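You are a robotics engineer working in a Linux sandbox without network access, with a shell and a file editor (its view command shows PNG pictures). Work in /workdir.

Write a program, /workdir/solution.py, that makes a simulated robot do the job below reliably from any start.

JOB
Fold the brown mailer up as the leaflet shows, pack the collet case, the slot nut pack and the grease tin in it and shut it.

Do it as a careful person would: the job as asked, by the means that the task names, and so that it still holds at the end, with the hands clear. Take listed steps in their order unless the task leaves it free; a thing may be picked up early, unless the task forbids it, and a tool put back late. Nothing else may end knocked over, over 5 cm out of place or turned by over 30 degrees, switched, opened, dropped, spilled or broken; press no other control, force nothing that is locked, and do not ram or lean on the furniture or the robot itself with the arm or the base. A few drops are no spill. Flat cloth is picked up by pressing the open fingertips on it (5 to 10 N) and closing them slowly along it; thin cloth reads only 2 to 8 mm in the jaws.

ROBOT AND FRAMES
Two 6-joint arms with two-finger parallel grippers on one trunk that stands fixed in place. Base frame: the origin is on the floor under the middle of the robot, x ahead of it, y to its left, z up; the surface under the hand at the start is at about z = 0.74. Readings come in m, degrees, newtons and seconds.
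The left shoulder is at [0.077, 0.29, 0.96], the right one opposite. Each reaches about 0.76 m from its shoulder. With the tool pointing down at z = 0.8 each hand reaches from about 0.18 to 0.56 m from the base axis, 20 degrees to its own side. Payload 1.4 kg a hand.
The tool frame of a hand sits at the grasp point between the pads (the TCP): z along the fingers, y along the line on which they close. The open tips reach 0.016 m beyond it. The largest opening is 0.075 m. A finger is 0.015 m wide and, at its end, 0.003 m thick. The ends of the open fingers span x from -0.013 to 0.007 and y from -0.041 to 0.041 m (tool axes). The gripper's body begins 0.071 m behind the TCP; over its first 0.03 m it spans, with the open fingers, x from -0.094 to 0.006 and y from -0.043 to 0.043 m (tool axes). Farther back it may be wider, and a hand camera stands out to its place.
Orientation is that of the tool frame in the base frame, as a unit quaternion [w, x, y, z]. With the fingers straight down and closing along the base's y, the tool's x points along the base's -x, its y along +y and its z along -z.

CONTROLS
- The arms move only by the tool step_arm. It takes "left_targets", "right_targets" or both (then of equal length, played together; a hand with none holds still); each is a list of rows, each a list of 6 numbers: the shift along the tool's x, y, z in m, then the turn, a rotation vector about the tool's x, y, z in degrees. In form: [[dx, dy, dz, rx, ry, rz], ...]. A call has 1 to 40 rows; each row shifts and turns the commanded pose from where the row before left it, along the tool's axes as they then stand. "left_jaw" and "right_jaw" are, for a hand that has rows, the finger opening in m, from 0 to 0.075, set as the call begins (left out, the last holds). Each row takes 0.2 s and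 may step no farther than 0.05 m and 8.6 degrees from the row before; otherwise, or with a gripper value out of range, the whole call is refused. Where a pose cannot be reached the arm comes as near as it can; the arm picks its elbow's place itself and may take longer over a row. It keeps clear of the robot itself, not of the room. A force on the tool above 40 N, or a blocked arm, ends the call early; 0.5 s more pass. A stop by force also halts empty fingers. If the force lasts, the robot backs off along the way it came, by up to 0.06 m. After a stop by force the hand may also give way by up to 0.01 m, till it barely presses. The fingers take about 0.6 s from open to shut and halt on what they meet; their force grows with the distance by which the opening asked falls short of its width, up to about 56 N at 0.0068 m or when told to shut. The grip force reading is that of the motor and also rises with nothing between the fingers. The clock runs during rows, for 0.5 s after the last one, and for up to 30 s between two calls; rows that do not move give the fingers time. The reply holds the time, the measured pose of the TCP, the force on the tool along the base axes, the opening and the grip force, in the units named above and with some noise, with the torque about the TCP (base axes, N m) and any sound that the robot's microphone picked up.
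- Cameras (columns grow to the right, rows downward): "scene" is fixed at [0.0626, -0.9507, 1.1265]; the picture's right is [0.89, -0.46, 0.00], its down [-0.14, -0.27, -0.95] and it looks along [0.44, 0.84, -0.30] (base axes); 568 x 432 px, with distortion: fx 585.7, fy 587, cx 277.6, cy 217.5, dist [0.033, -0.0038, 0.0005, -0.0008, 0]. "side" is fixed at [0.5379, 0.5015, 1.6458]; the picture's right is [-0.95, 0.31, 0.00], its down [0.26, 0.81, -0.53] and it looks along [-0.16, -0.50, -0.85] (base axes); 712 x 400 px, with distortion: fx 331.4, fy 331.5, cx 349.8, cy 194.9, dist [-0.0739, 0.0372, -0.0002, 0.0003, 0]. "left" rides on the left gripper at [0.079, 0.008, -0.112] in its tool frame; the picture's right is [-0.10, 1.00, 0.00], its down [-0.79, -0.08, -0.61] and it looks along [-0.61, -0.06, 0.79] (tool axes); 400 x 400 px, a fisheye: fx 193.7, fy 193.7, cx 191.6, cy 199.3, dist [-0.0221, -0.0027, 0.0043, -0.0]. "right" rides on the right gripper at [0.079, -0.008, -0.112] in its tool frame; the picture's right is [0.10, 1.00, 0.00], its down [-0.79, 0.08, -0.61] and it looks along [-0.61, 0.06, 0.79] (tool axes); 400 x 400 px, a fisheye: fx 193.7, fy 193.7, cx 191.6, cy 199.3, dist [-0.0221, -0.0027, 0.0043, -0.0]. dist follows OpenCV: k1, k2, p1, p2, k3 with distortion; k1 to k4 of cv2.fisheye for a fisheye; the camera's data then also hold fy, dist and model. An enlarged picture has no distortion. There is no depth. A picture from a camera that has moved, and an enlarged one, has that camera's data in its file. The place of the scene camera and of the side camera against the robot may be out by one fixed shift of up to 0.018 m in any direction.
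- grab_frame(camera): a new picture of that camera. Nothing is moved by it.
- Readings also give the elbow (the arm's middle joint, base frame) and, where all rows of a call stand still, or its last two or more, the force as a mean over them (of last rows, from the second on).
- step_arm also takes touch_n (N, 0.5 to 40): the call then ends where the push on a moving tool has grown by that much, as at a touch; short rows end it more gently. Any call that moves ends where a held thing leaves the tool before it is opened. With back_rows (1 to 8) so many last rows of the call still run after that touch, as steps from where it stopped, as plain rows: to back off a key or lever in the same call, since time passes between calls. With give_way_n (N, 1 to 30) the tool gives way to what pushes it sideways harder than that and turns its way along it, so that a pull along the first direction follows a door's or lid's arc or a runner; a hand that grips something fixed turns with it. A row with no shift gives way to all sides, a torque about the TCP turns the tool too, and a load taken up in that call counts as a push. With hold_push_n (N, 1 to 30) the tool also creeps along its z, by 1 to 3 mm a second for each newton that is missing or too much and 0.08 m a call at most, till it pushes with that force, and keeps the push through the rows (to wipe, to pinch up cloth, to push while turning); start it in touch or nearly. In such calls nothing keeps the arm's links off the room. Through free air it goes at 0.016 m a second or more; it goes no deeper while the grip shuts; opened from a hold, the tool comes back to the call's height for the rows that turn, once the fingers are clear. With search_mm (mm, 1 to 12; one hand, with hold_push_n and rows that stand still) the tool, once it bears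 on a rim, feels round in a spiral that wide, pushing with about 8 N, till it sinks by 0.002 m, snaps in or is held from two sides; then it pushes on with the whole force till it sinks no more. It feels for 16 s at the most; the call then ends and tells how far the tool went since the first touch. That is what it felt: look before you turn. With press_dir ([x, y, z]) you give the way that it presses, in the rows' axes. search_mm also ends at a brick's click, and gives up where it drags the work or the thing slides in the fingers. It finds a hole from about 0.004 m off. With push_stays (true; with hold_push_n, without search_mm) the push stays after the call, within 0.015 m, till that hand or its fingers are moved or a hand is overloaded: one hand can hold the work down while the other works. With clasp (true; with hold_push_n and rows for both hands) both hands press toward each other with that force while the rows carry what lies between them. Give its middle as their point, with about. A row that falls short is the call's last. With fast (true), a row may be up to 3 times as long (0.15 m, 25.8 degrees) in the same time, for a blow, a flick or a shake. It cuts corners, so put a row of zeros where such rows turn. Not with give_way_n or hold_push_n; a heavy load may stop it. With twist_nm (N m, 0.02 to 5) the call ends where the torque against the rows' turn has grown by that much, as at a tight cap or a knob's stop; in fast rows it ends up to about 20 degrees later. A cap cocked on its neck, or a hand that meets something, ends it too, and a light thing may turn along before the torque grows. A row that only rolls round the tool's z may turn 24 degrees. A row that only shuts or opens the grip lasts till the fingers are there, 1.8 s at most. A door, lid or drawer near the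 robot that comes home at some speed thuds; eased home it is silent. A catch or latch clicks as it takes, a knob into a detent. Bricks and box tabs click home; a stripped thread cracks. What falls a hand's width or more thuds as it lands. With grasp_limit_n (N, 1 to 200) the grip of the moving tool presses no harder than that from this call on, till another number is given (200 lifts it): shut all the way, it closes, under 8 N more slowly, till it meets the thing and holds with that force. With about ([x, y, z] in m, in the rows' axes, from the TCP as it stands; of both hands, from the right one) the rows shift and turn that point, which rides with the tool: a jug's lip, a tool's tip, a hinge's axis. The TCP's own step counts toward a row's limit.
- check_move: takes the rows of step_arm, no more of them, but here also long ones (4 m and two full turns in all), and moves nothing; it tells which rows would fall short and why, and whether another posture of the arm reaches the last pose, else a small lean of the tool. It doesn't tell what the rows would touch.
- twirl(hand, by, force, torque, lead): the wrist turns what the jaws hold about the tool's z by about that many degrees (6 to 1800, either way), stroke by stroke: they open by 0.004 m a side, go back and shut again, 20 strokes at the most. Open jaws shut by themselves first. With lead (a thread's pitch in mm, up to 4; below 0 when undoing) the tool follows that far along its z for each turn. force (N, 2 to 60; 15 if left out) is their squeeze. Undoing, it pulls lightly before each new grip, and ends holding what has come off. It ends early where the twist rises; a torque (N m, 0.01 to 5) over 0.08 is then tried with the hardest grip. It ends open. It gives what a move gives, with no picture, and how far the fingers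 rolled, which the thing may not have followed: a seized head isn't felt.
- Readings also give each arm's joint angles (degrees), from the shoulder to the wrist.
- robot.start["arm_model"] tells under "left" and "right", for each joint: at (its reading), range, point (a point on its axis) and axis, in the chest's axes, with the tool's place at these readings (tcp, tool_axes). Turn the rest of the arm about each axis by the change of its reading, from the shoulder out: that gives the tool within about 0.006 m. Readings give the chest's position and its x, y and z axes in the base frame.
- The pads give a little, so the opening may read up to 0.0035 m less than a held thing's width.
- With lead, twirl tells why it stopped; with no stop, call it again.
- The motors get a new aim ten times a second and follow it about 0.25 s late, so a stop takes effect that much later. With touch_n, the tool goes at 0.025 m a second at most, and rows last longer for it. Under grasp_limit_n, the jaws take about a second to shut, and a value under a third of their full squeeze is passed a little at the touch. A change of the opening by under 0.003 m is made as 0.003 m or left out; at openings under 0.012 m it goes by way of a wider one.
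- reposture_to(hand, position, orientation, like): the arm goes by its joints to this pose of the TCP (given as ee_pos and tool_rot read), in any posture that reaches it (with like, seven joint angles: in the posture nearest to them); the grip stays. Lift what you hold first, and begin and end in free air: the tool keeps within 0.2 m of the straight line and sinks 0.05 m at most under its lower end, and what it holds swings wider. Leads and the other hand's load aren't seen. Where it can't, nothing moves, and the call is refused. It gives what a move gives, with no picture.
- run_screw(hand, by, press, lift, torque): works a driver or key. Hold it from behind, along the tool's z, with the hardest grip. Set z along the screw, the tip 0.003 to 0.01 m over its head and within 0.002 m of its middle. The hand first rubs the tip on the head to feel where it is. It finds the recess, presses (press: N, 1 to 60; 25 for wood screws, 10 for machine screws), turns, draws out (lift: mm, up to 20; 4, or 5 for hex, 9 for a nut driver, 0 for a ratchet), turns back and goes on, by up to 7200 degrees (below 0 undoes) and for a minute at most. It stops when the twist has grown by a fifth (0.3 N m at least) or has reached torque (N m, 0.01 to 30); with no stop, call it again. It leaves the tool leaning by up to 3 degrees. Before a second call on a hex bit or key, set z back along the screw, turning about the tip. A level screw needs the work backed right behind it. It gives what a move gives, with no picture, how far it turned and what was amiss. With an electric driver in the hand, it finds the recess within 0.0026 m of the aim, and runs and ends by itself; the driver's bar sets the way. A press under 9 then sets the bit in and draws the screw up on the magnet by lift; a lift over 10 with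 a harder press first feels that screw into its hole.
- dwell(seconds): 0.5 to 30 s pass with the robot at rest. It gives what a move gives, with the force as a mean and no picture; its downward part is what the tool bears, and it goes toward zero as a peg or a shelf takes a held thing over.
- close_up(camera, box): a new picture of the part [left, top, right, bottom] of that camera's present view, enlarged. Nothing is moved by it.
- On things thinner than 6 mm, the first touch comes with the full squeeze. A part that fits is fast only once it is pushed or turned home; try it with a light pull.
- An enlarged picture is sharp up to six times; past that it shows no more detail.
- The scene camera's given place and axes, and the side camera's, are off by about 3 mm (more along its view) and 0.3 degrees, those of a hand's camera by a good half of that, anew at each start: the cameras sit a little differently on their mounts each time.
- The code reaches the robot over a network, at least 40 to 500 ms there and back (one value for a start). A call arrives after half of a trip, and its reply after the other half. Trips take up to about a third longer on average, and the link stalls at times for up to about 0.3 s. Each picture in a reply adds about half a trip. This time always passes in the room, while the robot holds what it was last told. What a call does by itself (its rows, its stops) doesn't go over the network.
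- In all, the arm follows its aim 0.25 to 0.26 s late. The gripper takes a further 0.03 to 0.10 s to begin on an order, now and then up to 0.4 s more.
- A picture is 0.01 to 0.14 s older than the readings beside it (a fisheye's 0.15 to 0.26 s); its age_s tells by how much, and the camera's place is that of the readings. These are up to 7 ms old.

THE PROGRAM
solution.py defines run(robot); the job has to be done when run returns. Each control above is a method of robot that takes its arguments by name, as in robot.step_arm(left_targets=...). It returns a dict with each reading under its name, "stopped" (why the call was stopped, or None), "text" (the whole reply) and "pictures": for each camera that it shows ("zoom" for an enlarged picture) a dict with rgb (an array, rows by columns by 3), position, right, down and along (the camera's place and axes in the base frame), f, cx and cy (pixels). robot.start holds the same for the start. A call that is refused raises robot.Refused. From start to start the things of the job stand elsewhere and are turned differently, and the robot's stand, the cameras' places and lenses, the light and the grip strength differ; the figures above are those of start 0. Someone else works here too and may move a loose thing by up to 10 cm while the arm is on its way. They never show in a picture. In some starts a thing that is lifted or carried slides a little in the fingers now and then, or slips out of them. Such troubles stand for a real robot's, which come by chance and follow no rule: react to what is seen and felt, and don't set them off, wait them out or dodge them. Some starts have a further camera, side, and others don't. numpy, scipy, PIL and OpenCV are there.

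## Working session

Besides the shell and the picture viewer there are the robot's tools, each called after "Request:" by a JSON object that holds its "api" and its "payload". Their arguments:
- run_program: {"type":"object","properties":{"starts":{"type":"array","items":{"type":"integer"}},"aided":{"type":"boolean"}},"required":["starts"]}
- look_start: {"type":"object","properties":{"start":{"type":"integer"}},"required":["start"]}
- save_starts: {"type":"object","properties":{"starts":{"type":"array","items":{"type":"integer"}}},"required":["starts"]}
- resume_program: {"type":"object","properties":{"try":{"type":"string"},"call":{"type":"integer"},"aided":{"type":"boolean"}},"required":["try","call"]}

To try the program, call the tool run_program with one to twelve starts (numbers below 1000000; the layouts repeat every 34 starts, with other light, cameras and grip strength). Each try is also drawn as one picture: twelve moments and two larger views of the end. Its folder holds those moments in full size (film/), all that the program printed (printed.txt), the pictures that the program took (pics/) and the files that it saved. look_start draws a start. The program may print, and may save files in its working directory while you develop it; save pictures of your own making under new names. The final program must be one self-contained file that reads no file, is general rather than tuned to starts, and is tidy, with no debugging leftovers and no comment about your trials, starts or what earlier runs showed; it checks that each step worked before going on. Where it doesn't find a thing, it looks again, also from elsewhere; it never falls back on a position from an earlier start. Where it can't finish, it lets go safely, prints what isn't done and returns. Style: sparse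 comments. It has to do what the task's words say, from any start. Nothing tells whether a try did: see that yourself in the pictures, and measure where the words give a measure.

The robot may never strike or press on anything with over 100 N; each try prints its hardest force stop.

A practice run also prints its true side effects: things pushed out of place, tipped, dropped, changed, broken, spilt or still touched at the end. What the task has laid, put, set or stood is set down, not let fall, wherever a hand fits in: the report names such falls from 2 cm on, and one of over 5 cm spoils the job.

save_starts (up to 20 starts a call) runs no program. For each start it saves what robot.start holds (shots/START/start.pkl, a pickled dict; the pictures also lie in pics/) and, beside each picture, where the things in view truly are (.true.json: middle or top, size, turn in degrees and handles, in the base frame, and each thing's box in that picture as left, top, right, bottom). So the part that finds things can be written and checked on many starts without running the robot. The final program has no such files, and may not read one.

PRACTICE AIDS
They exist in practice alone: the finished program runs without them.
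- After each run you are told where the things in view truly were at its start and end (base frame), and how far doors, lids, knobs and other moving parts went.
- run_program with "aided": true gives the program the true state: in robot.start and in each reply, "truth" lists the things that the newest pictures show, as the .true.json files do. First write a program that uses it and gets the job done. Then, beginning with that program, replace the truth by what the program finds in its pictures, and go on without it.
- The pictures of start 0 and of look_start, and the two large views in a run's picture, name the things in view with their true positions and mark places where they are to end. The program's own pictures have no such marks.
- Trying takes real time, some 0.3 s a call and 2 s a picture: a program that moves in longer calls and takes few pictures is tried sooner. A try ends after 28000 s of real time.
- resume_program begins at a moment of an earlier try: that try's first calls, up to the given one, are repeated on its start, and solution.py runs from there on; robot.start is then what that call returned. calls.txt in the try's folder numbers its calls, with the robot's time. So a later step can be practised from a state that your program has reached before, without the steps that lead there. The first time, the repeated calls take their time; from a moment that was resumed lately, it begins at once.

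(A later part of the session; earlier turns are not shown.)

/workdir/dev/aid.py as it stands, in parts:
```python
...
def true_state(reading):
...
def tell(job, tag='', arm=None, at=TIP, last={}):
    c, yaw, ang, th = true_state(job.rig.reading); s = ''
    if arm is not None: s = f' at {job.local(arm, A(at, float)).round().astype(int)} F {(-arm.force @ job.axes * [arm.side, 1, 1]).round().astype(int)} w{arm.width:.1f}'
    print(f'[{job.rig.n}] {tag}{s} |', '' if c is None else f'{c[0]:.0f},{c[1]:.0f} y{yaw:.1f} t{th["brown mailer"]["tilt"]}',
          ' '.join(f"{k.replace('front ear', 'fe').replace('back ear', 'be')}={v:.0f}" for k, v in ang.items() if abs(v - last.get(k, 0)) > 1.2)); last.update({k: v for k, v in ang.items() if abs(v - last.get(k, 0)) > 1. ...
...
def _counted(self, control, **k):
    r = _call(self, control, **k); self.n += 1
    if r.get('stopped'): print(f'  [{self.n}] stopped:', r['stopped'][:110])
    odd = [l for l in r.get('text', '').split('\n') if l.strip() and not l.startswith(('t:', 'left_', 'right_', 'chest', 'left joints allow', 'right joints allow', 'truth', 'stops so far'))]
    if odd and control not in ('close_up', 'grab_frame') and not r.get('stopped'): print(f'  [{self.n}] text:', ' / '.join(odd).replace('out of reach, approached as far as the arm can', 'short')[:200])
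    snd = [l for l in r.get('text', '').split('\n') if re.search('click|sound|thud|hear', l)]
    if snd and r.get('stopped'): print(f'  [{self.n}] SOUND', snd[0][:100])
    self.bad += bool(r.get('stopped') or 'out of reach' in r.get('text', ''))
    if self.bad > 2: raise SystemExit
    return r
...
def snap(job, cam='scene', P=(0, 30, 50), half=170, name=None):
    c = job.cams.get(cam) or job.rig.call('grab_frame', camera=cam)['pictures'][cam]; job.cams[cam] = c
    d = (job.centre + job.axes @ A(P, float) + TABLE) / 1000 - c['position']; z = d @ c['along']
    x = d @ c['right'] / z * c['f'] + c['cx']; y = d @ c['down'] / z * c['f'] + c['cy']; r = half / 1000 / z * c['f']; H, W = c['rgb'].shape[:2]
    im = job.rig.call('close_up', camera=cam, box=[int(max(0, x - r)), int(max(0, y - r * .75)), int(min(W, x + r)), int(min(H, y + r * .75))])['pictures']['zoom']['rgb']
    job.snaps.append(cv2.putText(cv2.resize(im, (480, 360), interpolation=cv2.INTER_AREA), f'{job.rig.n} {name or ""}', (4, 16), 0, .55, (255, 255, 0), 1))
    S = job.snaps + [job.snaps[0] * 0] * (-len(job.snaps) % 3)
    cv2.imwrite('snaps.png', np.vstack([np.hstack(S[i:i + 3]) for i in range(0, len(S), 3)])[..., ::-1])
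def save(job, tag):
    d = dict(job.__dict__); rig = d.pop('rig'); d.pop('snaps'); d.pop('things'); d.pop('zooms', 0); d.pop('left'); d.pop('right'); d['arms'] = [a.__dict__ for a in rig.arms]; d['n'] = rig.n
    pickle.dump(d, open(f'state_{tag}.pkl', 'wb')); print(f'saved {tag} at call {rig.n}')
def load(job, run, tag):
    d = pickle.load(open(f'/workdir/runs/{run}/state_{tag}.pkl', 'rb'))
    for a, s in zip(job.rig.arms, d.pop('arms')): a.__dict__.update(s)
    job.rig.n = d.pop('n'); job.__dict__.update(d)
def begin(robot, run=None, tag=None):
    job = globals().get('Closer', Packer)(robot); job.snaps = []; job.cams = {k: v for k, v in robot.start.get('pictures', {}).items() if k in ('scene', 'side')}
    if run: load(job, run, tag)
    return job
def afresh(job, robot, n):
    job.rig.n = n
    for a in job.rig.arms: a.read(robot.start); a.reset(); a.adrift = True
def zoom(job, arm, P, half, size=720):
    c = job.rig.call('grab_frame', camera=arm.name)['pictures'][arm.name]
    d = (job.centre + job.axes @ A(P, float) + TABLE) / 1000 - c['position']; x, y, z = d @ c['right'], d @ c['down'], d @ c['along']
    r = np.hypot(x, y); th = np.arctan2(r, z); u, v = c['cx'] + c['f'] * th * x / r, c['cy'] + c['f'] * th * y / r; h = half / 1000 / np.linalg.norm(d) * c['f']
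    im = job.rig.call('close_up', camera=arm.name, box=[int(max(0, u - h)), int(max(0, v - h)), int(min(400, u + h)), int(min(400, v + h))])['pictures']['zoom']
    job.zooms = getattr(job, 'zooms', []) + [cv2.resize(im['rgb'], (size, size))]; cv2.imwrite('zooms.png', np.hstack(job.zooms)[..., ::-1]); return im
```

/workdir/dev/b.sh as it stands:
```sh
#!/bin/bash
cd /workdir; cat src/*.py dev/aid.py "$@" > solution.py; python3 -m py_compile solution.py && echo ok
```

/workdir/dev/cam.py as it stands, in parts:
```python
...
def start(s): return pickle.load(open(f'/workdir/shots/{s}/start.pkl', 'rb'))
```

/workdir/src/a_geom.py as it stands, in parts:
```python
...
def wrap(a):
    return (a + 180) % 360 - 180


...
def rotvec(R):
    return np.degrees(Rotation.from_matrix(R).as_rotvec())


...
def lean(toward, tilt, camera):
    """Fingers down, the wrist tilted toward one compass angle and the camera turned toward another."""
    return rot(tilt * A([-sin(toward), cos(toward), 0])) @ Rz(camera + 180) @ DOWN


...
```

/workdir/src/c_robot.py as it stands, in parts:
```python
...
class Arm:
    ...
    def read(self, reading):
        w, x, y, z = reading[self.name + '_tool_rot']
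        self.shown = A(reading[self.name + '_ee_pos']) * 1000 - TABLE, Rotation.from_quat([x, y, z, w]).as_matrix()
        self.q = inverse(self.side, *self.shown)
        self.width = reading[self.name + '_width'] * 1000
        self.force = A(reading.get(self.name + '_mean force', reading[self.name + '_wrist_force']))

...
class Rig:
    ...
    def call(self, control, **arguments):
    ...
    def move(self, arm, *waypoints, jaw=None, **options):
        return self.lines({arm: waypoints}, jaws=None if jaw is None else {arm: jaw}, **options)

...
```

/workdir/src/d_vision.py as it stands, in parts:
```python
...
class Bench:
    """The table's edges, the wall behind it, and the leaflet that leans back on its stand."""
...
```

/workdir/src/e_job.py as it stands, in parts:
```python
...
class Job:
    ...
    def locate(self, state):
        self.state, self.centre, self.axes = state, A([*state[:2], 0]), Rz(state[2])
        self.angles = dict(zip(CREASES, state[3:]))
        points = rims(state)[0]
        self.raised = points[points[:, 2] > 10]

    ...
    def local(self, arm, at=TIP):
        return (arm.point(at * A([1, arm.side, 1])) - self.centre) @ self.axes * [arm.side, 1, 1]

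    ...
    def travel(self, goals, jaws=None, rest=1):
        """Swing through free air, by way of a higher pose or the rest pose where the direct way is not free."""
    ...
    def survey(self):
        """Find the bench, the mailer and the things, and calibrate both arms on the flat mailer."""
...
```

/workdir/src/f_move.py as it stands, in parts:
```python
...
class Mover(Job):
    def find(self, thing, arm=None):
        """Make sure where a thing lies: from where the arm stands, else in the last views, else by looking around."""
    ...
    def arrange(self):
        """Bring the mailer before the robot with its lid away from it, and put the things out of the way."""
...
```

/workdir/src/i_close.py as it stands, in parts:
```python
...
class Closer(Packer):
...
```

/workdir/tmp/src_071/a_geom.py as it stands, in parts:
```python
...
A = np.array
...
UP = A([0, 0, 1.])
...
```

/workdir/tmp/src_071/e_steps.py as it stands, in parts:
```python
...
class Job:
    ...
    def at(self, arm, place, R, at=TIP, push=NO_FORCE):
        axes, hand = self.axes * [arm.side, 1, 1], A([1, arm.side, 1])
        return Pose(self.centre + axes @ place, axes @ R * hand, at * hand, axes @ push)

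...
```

```bash
cd /workdir; python3 - <<'E'
p='dev/aid.py'; s=open(p).read()
i=s.index('def save(job'); j=s.index('def zoom(')
s=s[:i]+'''def save(job, tag):
    d = dict(arms=[a.__dict__ for a in job.arms], things=[t.__dict__ for t in job.things], bench=job.bench.__dict__, n=job.rig.n, cams=job.cams,
             rest={k: v for k, v in job.__dict__.items() if k in ('state', 'work_area', 'gauge', 'packed')})
    pickle.dump(d, open(f'state_{tag}.pkl', 'wb')); print(f'== saved {tag} at call {job.rig.n} t={job.rig.reading["t"]:.0f}')
def begin(robot, run=None, tag=None):
    st = robot.start
    if run: robot.start = pickle.load(open('/workdir/shots/9/start.pkl', 'rb'))
    job = Closer(robot); job.snaps = []; job.gauge = np.zeros(3); job.cams = {k: v for k, v in st.get('pictures', {}).items() if k in ('scene', 'side')}
    if run:
        d = pickle.load(open(f'/workdir/runs/{run}/state_{tag}.pkl', 'rb')); job.rig.n = d['n']; job.cams = d['cams']; job.rig.reading = robot.start = st
        for o, v in zip([*job.arms, *job.things], d['arms'] + d['things']): o.__dict__.update(v)
        job.bench = Bench.__new__(Bench); job.bench.__dict__.update(d['bench']); job.__dict__.update(d['rest']); job.locate(job.state)
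        if 'left_ee_pos' in st:
            for a in job.arms: a.read(st)
    return job
def compare(job, tag='seen'):
    c, yaw, ang, th = true_state(job.rig.reading)
    if c is None: return print(f'[{job.rig.n}] {tag}', job.state[:3], {k: round(v) for k, v in job.angles.items() if abs(v) > 3})
    e = job.state[:3] - (*c[:2], yaw); e[2] = wrap(e[2])
    print(f'[{job.rig.n}] {tag} {job.state[:3]} err {e}', ' '.join(f"{k.replace('front ear', 'fe').replace('back ear', 'be')}={v:.0f}/{job.angles[k]:.0f}" for k, v in ang.items() if abs(v - job.angles[k]) > 3))
def spy(cls, name, after):
    f = getattr(cls, name)
    def g(self, *a, **k):
        r = f(self, *a, **k); after(self, r, *a); return r
    setattr(cls, name, g)
def _found(job, r, t, arm=None):
    th = true_state(job.rig.reading)[3]
    if arm and t.name in th: print(f'[{job.rig.n}] {t.name[:6]} {t.place[:2]} err {t.place[:2] - A(th[t.name]["centre"][:2]) * 1000} {0 if t.round else wrap(2 * (t.yaw - th[t.name]["yaw"])) / 2:.0f}')
spy(Job, 'inspect', lambda job, r, *a: compare(job)); spy(Mover, 'find', _found)
spy(Mover, 'drag', lambda job, r, c, d, p: tell(job, f'drag {c[0][:, :2].round().astype(int).tolist()} {d} {p[0]} -> {p[-1]}'))
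'''+s[j:]
s=s.replace("if self.bad > 2: raise SystemExit","if self.bad > 6: raise SystemExit")
s=s.replace("job.rig.call('grab_frame', camera=cam)['pictures'][cam]; job.cams[cam] = c","job.cams['scene']; cam = cam if cam in job.cams else 'scene'")
open(p,'w').write(s)
E
cat > dev/x3.py <<'E'
def run(robot):
    job = begin(robot); rig = job.rig
    job.survey(); compare(job); b = job.bench
    print(len(job.views), f'near {b.near:.0f} wall {b.wall:.0f} left {b.left:.0f}', b.corner, rotvec(b.axes)[2].round())
    for a in job.arms: print(a.fix[:6], a.fix[6:9], a.fix[9:12], a.fix[12:15] + a.mount[0], a.fix[15:], a.lag[1], a.lag[-1])
    pickle.dump([dict(v.__dict__, arm=v.arm.name, lens=v.lens) for v in []], open('v.pkl', 'wb'))
    for t in job.things: job.find(t)
    save(job, 's'); job.arrange(); save(job, 'a')
    for arm in job.arms:
        out = []
        for o in ((180, 0, -90), (180, 40, -90), (180, 40, 180), (-90, 35, -90), (-90, 35, 180), (0, 15, -90)):
            R = lean(*o); low = A([(x, y, 16) for x in (6, -5) for y in (3, -3)]); at = low[(low @ R[2]).argmin()]
            P = lambda z, f=0: job.at(arm, (-60, 0, z), R, at, -f * UP)
            job.travel({arm: P(40)}, {arm: 0}); rig.move(arm, P(12), rest=0); rig.move(arm, P(3), P(3, 4), speed=25, rest=2)
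            out.append(job.local(arm, at)[2] - 3); rig.move(arm, P(40))
        print(arm.name, 'touch', A(out)); job.travel({arm: job.rest(arm)})
E
dev/b.sh dev/x3.py
```

```text
ok
```

Request:
{"api": "run_program", "payload": {"starts": [0,8], "aided": true}}

```text
start 0: the program crashed; ended at 138 s after 55 calls; force stops 0; side effects: none; picture: runs/072_start0/film.png
truly, at the start (base frame, m): brown mailer middle [0.486, 0.077, 0.741], turned 42.0 degrees; collet case middle [0.41, -0.392, 0.75], turned -61.0 degrees; brown mailer inside top [0.484, 0.08, 0.743], turned 42.0 degrees; slot nut pack middle [0.381, -0.187, 0.751], turned 89.0 degrees; grease tin middle [0.581, 0.349, 0.749], turned -111.0 degrees; brown mailer left inner wall middle [0.354, -0.043, 0.741], turned to 0.0 degrees (shut 90.0, open 0.0); brown mailer left wall top middle [0.375, -0.024, 0.741], turned to 0.0 degrees (shut 90.0, open 0.0); brown mailer left outer wall middle [0.398, -0.004, 0.741], turned to -0.0 degrees (shut 90.0, open 0.0); brown mailer left lid wing middle [0.303, 0.128, 0.741], turned to 0.0 degrees (shut 90.0, open 0.0); brown mailer left front ear middle [0.456, -0.058, 0.741], turned to -0.0 degrees (shut 90.0, open 0.0); brown mailer left back ear middle [0.349, 0.059, 0.741], turned to 0.0 degrees (shut 90.0, open 0.0); brown mailer lid middle [0.379, 0.195, 0.741], turned to -0.0 degrees (shut 90.0, open 0.0); brown mailer tuck flap middle [0.328, 0.251, 0.741], turned to -0.0 degrees (shut 90.0, open 0.0); brown mailer back wall middle [0.432, 0.137, 0.741], turned to -0.0 degrees (shut 90.0, open 0.0); brown mailer right lid wing middle [0.453, 0.264, 0.741], turned to 0.0 degrees (shut 90.0, open 0.0); brown mailer front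 wall middle [0.54, 0.018, 0.741], turned to 0.0 degrees (shut 90.0, open 0.0)
truly, at the end (base frame, m): brown mailer middle [0.379, 0.045, 0.742], turned -55.0 degrees; collet case middle [0.41, -0.392, 0.75], turned -61.0 degrees; brown mailer inside top [0.382, 0.047, 0.743], turned -55.0 degrees; slot nut pack middle [0.381, -0.187, 0.751], turned 89.0 degrees; grease tin middle [0.581, 0.349, 0.749], turned -111.0 degrees; brown mailer left lid wing middle [0.451, 0.22, 0.742], turned to 0.0 degrees (shut 90.0, open 0.0); brown mailer right inner wall middle [0.482, -0.101, 0.742], turned to 0.0 degrees (shut 90.0, open 0.0); brown mailer right wall top middle [0.465, -0.077, 0.742], turned to 0.0 degrees (shut 90.0, open 0.0); brown mailer right front ear middle [0.38, -0.093, 0.742], turned to 0.1 degrees (shut 90.0, open 0.0); brown mailer right outer wall middle [0.448, -0.053, 0.742], turned to 0.0 degrees (shut 90.0, open 0.0); brown mailer left back ear middle [0.378, 0.183, 0.742], turned to 0.1 degrees (shut 90.0, open 0.0); brown mailer right back ear middle [0.509, -0.002, 0.742], turned to 0.4 degrees (shut 90.0, open 0.0); brown mailer lid middle [0.509, 0.137, 0.742], turned to 0.0 degrees (shut 90.0, open 0.0); brown mailer tuck flap middle [0.57, 0.181, 0.742], turned to 0.3 degrees (shut 90.0, open 0.0); brown mailer left inner wall middle [0.275, 0.191, 0.742], turned to 0.0 degrees (shut 90.0, open 0.0); brown mailer left wall top middle [0.292, 0.167, 0.742], turned to 0.0 degrees (shut 90.0, open 0.0)
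truly, parts that move: brown mailer left inner wall turns from 90 (shut) to 0 (open) degrees: 0 at the start, 0 to 0 on the way, 0 at the end; brown mailer left wall top turns from 90 (shut) to 0 (open) degrees: 0 at the start, 0 to 0 on the way, 0 at the end; brown mailer left outer wall turns from 90 (shut) to 0 (open) degrees: -0 at the start, -0.2 to -0 on the way, 0 at the end; brown mailer left lid wing turns from 90 (shut) to 0 (open) degrees: 0 at the start, 0 to 0 on the way, 0 at the end; brown mailer left front ear turns from 90 (shut) to 0 (open) degrees: -0 at the start, -0 to -0 on the way, 0 at the end; brown mailer left back ear turns from 90 (shut) to 0 (open) degrees: 0 at the start, 0 to 0.1 on the way, 0.1 at the end; brown mailer lid turns from 90 (shut) to 0 (open) degrees: -0 at the start, -0 to 0.1 on the way, 0 at the end; brown mailer tuck flap turns from 90 (shut) to 0 (open) degrees: -0 at the start, -0.2 to 0.4 on the way, 0.3 at the end
drag [[-40, 257], [50, -107]] [14, 3] [415.5  69.5   2.4] -> [383.2  35.7 -57. ] | 379,45 y-54.7 t0 
[55] seen [384.6  30.8 -57.2] err [  5.6 -14.2  -2.6] 
Traceback (most recent call last):
  File "solution.py", line 1587, in run
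    save(job, 's'); job.arrange(); save(job, 'a')
                    ~~~~~~~~~~~^^
  File "solution.py", line 1101, in arrange
    if not self.clear(distance_to(*areas[0]), later):
           ~~~~~~~~~~^^^^^^^^^^^^^^^^^^^^^^^^^^^^^^^
  File "solution.py", line 996, in clear
    self.park(max(blocking, key=lambda thing: self.best_grasp(thing, (DIP, 12), self.arms)[1]), now, later)
              ~~~^^^^^^^^^^^^^^^^^^^^^^^^^^^^^^^^^^^^^^^^^^^^^^^^^^^^^^^^^^^^^^^^^^^^^^^^^^^^^
  File "solution.py", line 996, in <lambda>
    self.park(max(blocking, key=lambda thing: self.best_grasp(thing, (DIP, 12), self.arms)[1]), now, later)
                                              ~~~~~~~~~~~~~~~^^^^^^^^^^^^^^^^^^^^^^^^^^^^^
  File "solution.py", line 926, in best_grasp
    ease, _, best = max((min(self.grasp_ease(arm, thing, thing.place, heading, dip), 22) - abs(dip - DIP) / 12 - abs(heading - 180) / 90
                    ~~~^^^^^^^^^^^^^^^^^^^^^^^^^^^^^^^^^^^^^^^^^^^^^^^^^^^^^^^^^^^^^^^^^^^^^^^^^^^^^^^^^^^^^^^^^^^^^^^^^^^^^^^^^^^^^^^^^
  File "solution.py", line 926, in <genexpr>
    ease, _, best = max((min(self.grasp_ease(arm, thing, thing.place, heading, dip), 22) - abs(dip - DIP) / 12 - abs(heading - 180) / 90
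                             ~~~~~~~~~~~~~~~^^^^^^^^^^^^^^^^^^^^^^^^^^^^^^^^^^^^^^^
  File "solution.py", line 919, in grasp_ease
    low = self.ease(arm, self.grasp(thing, place, heading, dip), jaw=thing.size[1] + 22, things=others)
                         ~~~~~~~~~~^^^^^^^^^^^^^^^^^^^^^^^^^^^^
  File "solution.py", line 1363, in grasp
    at = TIP + R.T @ Rz(heading) @ A([-15 - thing.berth[1], 0, BITE - thing.size[2]])
                                            ^^^^^^^^^^^
AttributeError: 'numpy.ndarray' object has no attribute 'berth'

start 8: the program crashed; ended at 65 s after 33 calls; force stops 0; side effects: none; picture: runs/072_start8/film.png
truly, at the start (base frame, m): brown mailer middle [0.318, 0.165, 0.741], turned 171.0 degrees; collet case middle [0.482, 0.022, 0.75], turned -100.0 degrees; brown mailer inside top [0.318, 0.161, 0.743], turned 171.0 degrees; slot nut pack middle [0.362, -0.258, 0.751], turned 118.0 degrees; grease tin middle [0.405, 0.39, 0.749], turned -63.0 degrees; brown mailer front wall middle [0.33, 0.244, 0.741], turned to 0.0 degrees (shut 90.0, open 0.0); brown mailer lid middle [0.294, 0.007, 0.741], turned to -0.0 degrees (shut 90.0, open 0.0); brown mailer tuck flap middle [0.282, -0.067, 0.741], turned to -0.0 degrees (shut 90.0, open 0.0); brown mailer right lid wing middle [0.194, 0.022, 0.741], turned to 0.0 degrees (shut 90.0, open 0.0); brown mailer right front ear middle [0.218, 0.261, 0.741], turned to -0.0 degrees (shut 90.0, open 0.0); brown mailer back wall middle [0.306, 0.085, 0.741], turned to -0.0 degrees (shut 90.0, open 0.0); brown mailer left lid wing middle [0.394, -0.009, 0.741], turned to 0.0 degrees (shut 90.0, open 0.0); brown mailer right outer wall middle [0.2, 0.183, 0.741], turned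 to -0.0 degrees (shut 90.0, open 0.0); brown mailer left front ear middle [0.442, 0.226, 0.741], turned to -0.0 degrees (shut 90.0, open 0.0); brown mailer right back ear middle [0.194, 0.104, 0.741], turned to 0.0 degrees (shut 90.0, open 0.0); brown mailer right wall top middle [0.17, 0.188, 0.741], turned to -0.0 degrees (shut 90.0, open 0.0)
truly, at the end (base frame, m): brown mailer middle [0.318, 0.165, 0.741], turned 171.0 degrees; collet case middle [0.482, 0.022, 0.75], turned -100.0 degrees; brown mailer inside top [0.318, 0.161, 0.743], turned 171.0 degrees; slot nut pack middle [0.362, -0.258, 0.751], turned 118.0 degrees; grease tin middle [0.405, 0.39, 0.749], turned -63.0 degrees; brown mailer front wall middle [0.33, 0.244, 0.741], turned to 0.0 degrees (shut 90.0, open 0.0); brown mailer right front ear middle [0.218, 0.261, 0.741], turned to -0.0 degrees (shut 90.0, open 0.0); leaflet middle [0.507, -0.394, 0.873], turned -90.0 degrees; brown mailer left front ear middle [0.442, 0.226, 0.741], turned to -0.0 degrees (shut 90.0, open 0.0); brown mailer right outer wall middle [0.2, 0.183, 0.741], turned to -0.0 degrees (shut 90.0, open 0.0); brown mailer right wall top middle [0.17, 0.188, 0.741], turned to -0.0 degrees (shut 90.0, open 0.0); brown mailer right inner wall middle [0.141, 0.192, 0.741], turned to -0.0 degrees (shut 90.0, open 0.0); brown mailer left outer wall middle [0.437, 0.147, 0.741], turned to -0.0 degrees (shut 90.0, open 0.0); brown mailer back wall middle [0.306, 0.085, 0.741], turned to -0.0 degrees (shut 90.0, open 0.0); brown mailer left wall top middle [0.466, 0.142, 0.741], turned to 0.0 degrees (shut 90.0, open 0.0); brown mailer right back ear middle [0.194, 0.104, 0.741], turned to 0.0 degrees (shut 90.0, open 0.0)
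truly, parts that move: brown mailer front wall turns from 90 (shut) to 0 (open) degrees: 0 at the start, 0 to 0 on the way, 0 at the end; brown mailer lid turns from 90 (shut) to 0 (open) degrees: -0 at the start, -0 to -0 on the way, -0 at the end; brown mailer tuck flap turns from 90 (shut) to 0 (open) degrees: -0 at the start, -0 to -0 on the way, -0 at the end; brown mailer right lid wing turns from 90 (shut) to 0 (open) degrees: 0 at the start, 0 to 0 on the way, 0 at the end; brown mailer right front ear turns from 90 (shut) to 0 (open) degrees: -0 at the start, -0 to -0 on the way, -0 at the end; brown mailer back wall turns from 90 (shut) to 0 (open) degrees: -0 at the start, -0 to -0 on the way, -0 at the end; brown mailer left lid wing turns from 90 (shut) to 0 (open) degrees: 0 at the start, 0 to 0 on the way, 0 at the end; brown mailer right outer wall turns from 90 (shut) to 0 (open) degrees: -0 at the start, -0 to -0 on the way, -0 at the end
 0.8] [1.  1.2 2.5] [-0.2 -0.9 -0.2] [  79.1   -6.4 -111.1] [-0.1 -0.2 -0. ] [0.3 0.5 0.4 0.5 0.4 0.3] [0.3 0.9 0.4 0.5 0.5 0.6]
== saved s at call 33 t=65
Traceback (most recent call last):
  File "solution.py", line 1587, in run
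    save(job, 's'); job.arrange(); save(job, 'a')
                    ~~~~~~~~~~~^^
  File "solution.py", line 1101, in arrange
    if not self.clear(distance_to(*areas[0]), later):
           ~~~~~~~~~~^^^^^^^^^^^^^^^^^^^^^^^^^^^^^^^
  File "solution.py", line 996, in clear
    self.park(max(blocking, key=lambda thing: self.best_grasp(thing, (DIP, 12), self.arms)[1]), now, later)
              ~~~^^^^^^^^^^^^^^^^^^^^^^^^^^^^^^^^^^^^^^^^^^^^^^^^^^^^^^^^^^^^^^^^^^^^^^^^^^^^^
  File "solution.py", line 996, in <lambda>
    self.park(max(blocking, key=lambda thing: self.best_grasp(thing, (DIP, 12), self.arms)[1]), now, later)
                                              ~~~~~~~~~~~~~~~^^^^^^^^^^^^^^^^^^^^^^^^^^^^^
  File "solution.py", line 926, in best_grasp
    ease, _, best = max((min(self.grasp_ease(arm, thing, thing.place, heading, dip), 22) - abs(dip - DIP) / 12 - abs(heading - 180) / 90
                    ~~~^^^^^^^^^^^^^^^^^^^^^^^^^^^^^^^^^^^^^^^^^^^^^^^^^^^^^^^^^^^^^^^^^^^^^^^^^^^^^^^^^^^^^^^^^^^^^^^^^^^^^^^^^^^^^^^^^
  File "solution.py", line 926, in <genexpr>
    ease, _, best = max((min(self.grasp_ease(arm, thing, thing.place, heading, dip), 22) - abs(dip - DIP) / 12 - abs(heading - 180) / 90
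                             ~~~~~~~~~~~~~~~^^^^^^^^^^^^^^^^^^^^^^^^^^^^^^^^^^^^^^^
  File "solution.py", line 919, in grasp_ease
    low = self.ease(arm, self.grasp(thing, place, heading, dip), jaw=thing.size[1] + 22, things=others)
                         ~~~~~~~~~~^^^^^^^^^^^^^^^^^^^^^^^^^^^^
  File "solution.py", line 1363, in grasp
    at = TIP + R.T @ Rz(heading) @ A([-15 - thing.berth[1], 0, BITE - thing.size[2]])
                                            ^^^^^^^^^^^
AttributeError: 'numpy.ndarray' object has no attribute 'berth'
```

```bash
cd /workdir; for s in 0 8; do grep -v '^ *File\|^    \|Traceback' runs/072_start$s/printed.txt | cut -c1-250; done
```

```text
[37] seen [491.3  58.8  39.9] err [  5.3 -18.2  -2.1] 
19 near 290 wall 805 left 435 [ 525. -228.    0.] -8.0
[ 2.4  0.4 -0.8 -4.5  0.4 -0.2] [-3.3  0.3  3. ] [ 0.5 -0.7 -0.1] [  78.1    8.2 -111.6] [ 0.1 -0.3 -0.1] [0.3 0.6 0.4 0.4 0.6 0.3] [0.3 0.8 0.5 0.5 0.6 0.5]
[-2.   0.1  0.2  1.9  1.3 -0.4] [ 3.2 -0.1 -0. ] [-0.3 -1.1  0.2] [  78.2   -9.2 -113.4] [-0.3 -0.1  0.1] [0.2 0.9 0.4 0.5 0.5 0.4] [0.3 0.9 0.8 0.6 0.6 0.4]
== saved s at call 37 t=83
[43] drag [[40, 257], [-50, -107]] [14, 14] [491.3  58.8  39.9] -> [421.3  20.4 -28.5] | 410,85 y4.8 t0 
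[46] seen [415.5  69.5   2.4] err [  5.5 -15.5  -2.6] 
[52] drag [[-40, 257], [50, -107]] [14, 3] [415.5  69.5   2.4] -> [383.2  35.7 -57. ] | 379,45 y-54.7 t0 
[55] seen [384.6  30.8 -57.2] err [  5.6 -14.2  -2.6] 
AttributeError: 'numpy.ndarray' object has no attribute 'berth'
[33] seen [322.8 162.6 170.8] err [ 4.8 -2.4 -0.6] 
17 near 160 wall 645 left 560 [ 419. -186.    0.] -4.0
[ 1.4 -0.2  0.5 -3.4  2.7  1. ] [-1.1 -1.3  6.2] [-0.2 -1.1  0.2] [  79.9    9.  -114.3] [-0.1 -0.1  0. ] [0.2 0.5 0.5 0.5 0.6 0.4] [0.1 0.6 0.5 0.6 0.4 0.4]
[-0.1  0.1 -0.  -1.3  1.1  0.8] [1.  1.2 2.5] [-0.2 -0.9 -0.2] [  79.1   -6.4 -111.1] [-0.1 -0.2 -0. ] [0.3 0.5 0.4 0.5 0.4 0.3] [0.3 0.9 0.4 0.5 0.5 0.6]
== saved s at call 33 t=65
AttributeError: 'numpy.ndarray' object has no attribute 'berth'
```

```bash
cd /workdir; ls runs/038_start9 runs/072_start0; for r in 035 038 040 043; do echo "--- $r"; f=$(ls runs/${r}_start9/*.py 2>/dev/null | head -1); [ -n "$f" ] && sed -n '/^def run/,$p' $f | cut -c1-200; done; cut -c1-130 runs/038_start9/printed.txt | head -60
```

```text
runs/038_start9:
calls.txt
film
film.png
pics
printed.txt
snaps.png
solution.py
state_c.pkl
state_dleft.pkl
state_dright.pkl

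runs/072_start0:
calls.txt
film
film.png
pics
printed.txt
solution.py
state_s.pkl
v.pkl
--- 035
def run(robot):
    job = begin(robot); rig = job.rig; L, R = rig.arms; see(job)
    for a in rig.arms: a.fix = pickle.load(open('/workdir/tmp/fix9.pkl', 'rb'))[a.name]
    rig.swing({L: job.at((-150, 70, 100), lean(-90, 10, -90)), R: job.at((150, 70, 100), lean(-90, 10, -90))})
    job.drag([(-140, 75), (140, 75)], [(363, 13, -91), (388, 45, -90)]); tell(job, 'dragged'); see(job)
    save(job, 'a')
    job.raise_front(); see(job); snap(job)
    save(job, 'b')
    job.raise_back(); see(job); snap(job)
    save(job, 'c')
--- 038
def run(robot):
    job = begin(robot, '035_start9', 'b'); rig = job.rig; L, R = rig.arms
    job.raise_back(); see(job)
    save(job, 'c')
    if job.angles['back'] < 60: return
    for arm in (L, R):
        other = job.other(arm)
        job.hold(other, -35, 0, lean(180, 42, 180), 14, 80)
        job.fold_ear(arm, 'back'); see(job)
        job.fold_ear(arm, 'front'); see(job)
        job.shift(other, (0, 0, 20), (-100, 0, 70))
        save(job, 'd' + arm.name)
    snap(job, 'side')
--- 040
def run(robot):
    job = begin(robot, '038_start9', 'dright'); rig = job.rig; L, R = rig.arms
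    job.hold_base(R); save(job, 'h')
    job.prise(L, (-204.2, 0), 111, askew(180, 11, -90, 24), 33, 140, 5)
    job.prise(L, (-204.2, 0), 111, askew(180, 11, -90, 8), 33, 140, 5)
--- 043
def run(robot):
    job = begin(robot, '038_start9', 'dright'); rig = job.rig; L, R = rig.arms
    job.erect(); see(job)
    job.hold_base(R); save(job, 'h')
    job.roll_side(L); see(job); snap(job, 'side', (-80, 0, 40), 110)
    save(job, 'e')
[53] prised 36 in 5 at [-136  170   23] F [ 0 -1  1] w74.5 | 397,48 y-91.4 t0 wingL=11
[60] shut at [-104  161   13] F [ 2 -1  0] w2.2 | 397,48 y-91.4 t0 wingL=32
[65] up at [-106   61  108] F [ 2 -4 -2] w2.2 | 397,47 y-91.4 t2 front=82 back=80 lid=7 wingL=7 outerR=2
[66] free at [-106   58  107] F [ 3 -1 -2] w2.2 | 394,45 y-89.6 t2 front=82 back=78 lid=9 feL=3 wingL=4 outerR=2
[67] over at [-96 -41  66] F [ 1  3 -8] w2.2 | 385,34 y-86.7 t0 front=82 back=136 lid=8 feL=3 beL=-2 wingL=-7
[71] out at [-163   49  133] F [-2  0  0] w30.0 | 398,35 y-87.8 t0 front=82 back=80
saved c at call 71
[76] behind at [-123   74   14] F [ 0 -1  1] w0.0 | 398,35 y-87.8 t0 front=82 back=79
[77] (0,) at [-126   61   16] F [-1 -2  2] w0.0 | 398,35 y-87.8 t0 front=82 back=79 beL=9
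[78] (30, 1) at [-125   44   19] F [ 1 -2  1] w0.0 | 398,35 y-88.0 t0 front=82 back=79 feL=3 beL=35
[79] (60, 1.5) at [-113   23   20] F [1 0 1] w0.0 | 398,35 y-88.0 t0 front=82 back=79 feL=3 beL=67
[80] (90, 1.5) at [-95  17  22] F [ 0 -1  1] w0.0 | 398,35 y-88.0 t0 front=82 back=79 feL=3 beL=92
[81] (115, 1.5) at [-79  19  20] F [1 1 0] w0.0 | 398,35 y-88.0 t0 front=82 back=77 feL=3 beL=113
[82] (140, 1.5) at [-67  31  23] F [ 2  1 -1] w0.0 | 398,35 y-87.8 t0 front=82 back=73 feL=3 beL=133
[84] out at [-140  -22   91] F [-1  0  0] w0.0 | 398,35 y-87.8 t0 front=82 back=73 feL=3 beL=79
[86] behind at [-123  -77   15] F [ 1  0 -1] w0.0 | 398,35 y-87.8 t0 front=82 back=73 feL=3 beL=79
[87] (0,) at [-128  -63   16] F [1 2 0] w0.0 | 398,35 y-87.8 t0 front=82 back=73 feL=8 beL=79
[88] (30, 1) at [-125  -45   19] F [0 2 0] w0.0 | 398,35 y-87.8 t0 front=87 back=73 feL=29 beL=79
[89] (60, 1.5) at [-114  -27   21] F [2 1 0] w0.0 | 398,35 y-87.8 t0 front=90 back=73 feL=59 beL=79
[90] (90, 1.5) at [-95 -20  20] F [ 2  1 -1] w0.0 | 398,35 y-87.8 t0 front=82 back=73 feL=92 beL=79
[91] (115, 1.5) at [-77 -20  20] F [1 1 0] w0.0 | 398,35 y-87.8 t0 front=79 back=73 feL=117 beL=79
[92] (140, 1.5) at [-66 -33  18] F [0 0 1] w0.0 | 398,35 y-87.8 t0 front=76 back=73 feL=141 beL=79
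[94] out at [-140   19   93] F [-1  0  0] w0.0 | 398,35 y-87.6 t0 front=75 back=73 feL=84 beL=79
saved dleft at call 95
  [99] text: the right forearm leant on something, up to 9 N
  [100] text: the right forearm leant on something, up to 14 N
[100] behind at [-125  104   57] F [ 0  1 -2] w0.0 | 398,35 y-87.8 t0 front=75 back=73 feL=84 beL=79
  [101] text: the right forearm leant on something, up to 13 N
[101] (0,) at [-127   74   34] F [ 0  1 -2] w0.0 | 398,35 y-87.8 t0 front=75 back=73 feL=84 beL=79
[102] (30, 1) at [-125   42   17] F [ 1 -1  1] w0.0 | 398,35 y-87.7 t0 front=75 back=80 feL=84 beL=79 beR=33
[103] (60, 1.5) at [-111   23   19] F [1 0 0] w0.0 | 398,35 y-87.7 t0 front=75 back=80 feL=84 beL=79 beR=66
[104] (90, 1.5) at [-93  17  20] F [1 0 2] w0.0 | 398,35 y-87.7 t0 front=75 back=80 feL=84 beL=79 beR=92
[105] (115, 1.5) at [-78  22  23] F [0 0 0] w0.0 | 398,35 y-87.7 t0 front=75 back=77 feL=84 beL=79 beR=114
[106] (140, 1.5) at [-66  32  23] F [ 1  0 -1] w0.0 | 398,35 y-87.8 t0 front=75 back=73 feL=84 beL=79 beR=134
[108] out at [-141  -19   92] F [ 0 -1  0] w0.0 | 398,35 y-87.8 t0 front=75 back=71 feL=84 beL=79 beR=79
[110] behind at [-120  -75   15] F [ 0  1 -2] w0.0 | 398,35 y-87.8 t0 front=75 back=71 feL=84 beL=79 beR=79
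[111] (0,) at [-125  -64   17] F [-1  1 -1] w0.0 | 398,35 y-87.8 t0 front=83 back=71 feL=84 beL=79 feR=6 beR=79
[112] (30, 1) at [-124  -47   18] F [0 1 0] w0.0 | 398,35 y-87.8 t0 front=93 back=71 feL=84 beL=79 feR=22 beR=79
[113] (60, 1.5) at [-112  -27   20] F [1 1 0] w0.0 | 398,35 y-87.8 t0 front=90 back=71 feL=84 beL=79 feR=62 beR=79
[114] (90, 1.5) at [-93 -17  21] F [ 2  2 -1] w0.0 | 398,35 y-87.8 t0 front=82 back=71 feL=84 beL=79 feR=94 beR=79
[115] (115, 1.5) at [-77 -21  19] F [ 1  0 -1] w0.0 | 398,35 y-87.8 t0 front=79 back=71 feL=84 beL=79 feR=117 beR=79
[116] (140, 1.5) at [-64 -32  17] F [ 0 -1  0] w0.0 | 398,35 y-87.8 t0 front=78 back=71 feL=84 beL=79 feR=140 beR=79
[118] out at [-140   20   90] F [-1 -1  0] w0.0 | 398,35 y-87.8 t0 front=78 back=71 feL=84 beL=79 beR=79
saved dright at call 119
```

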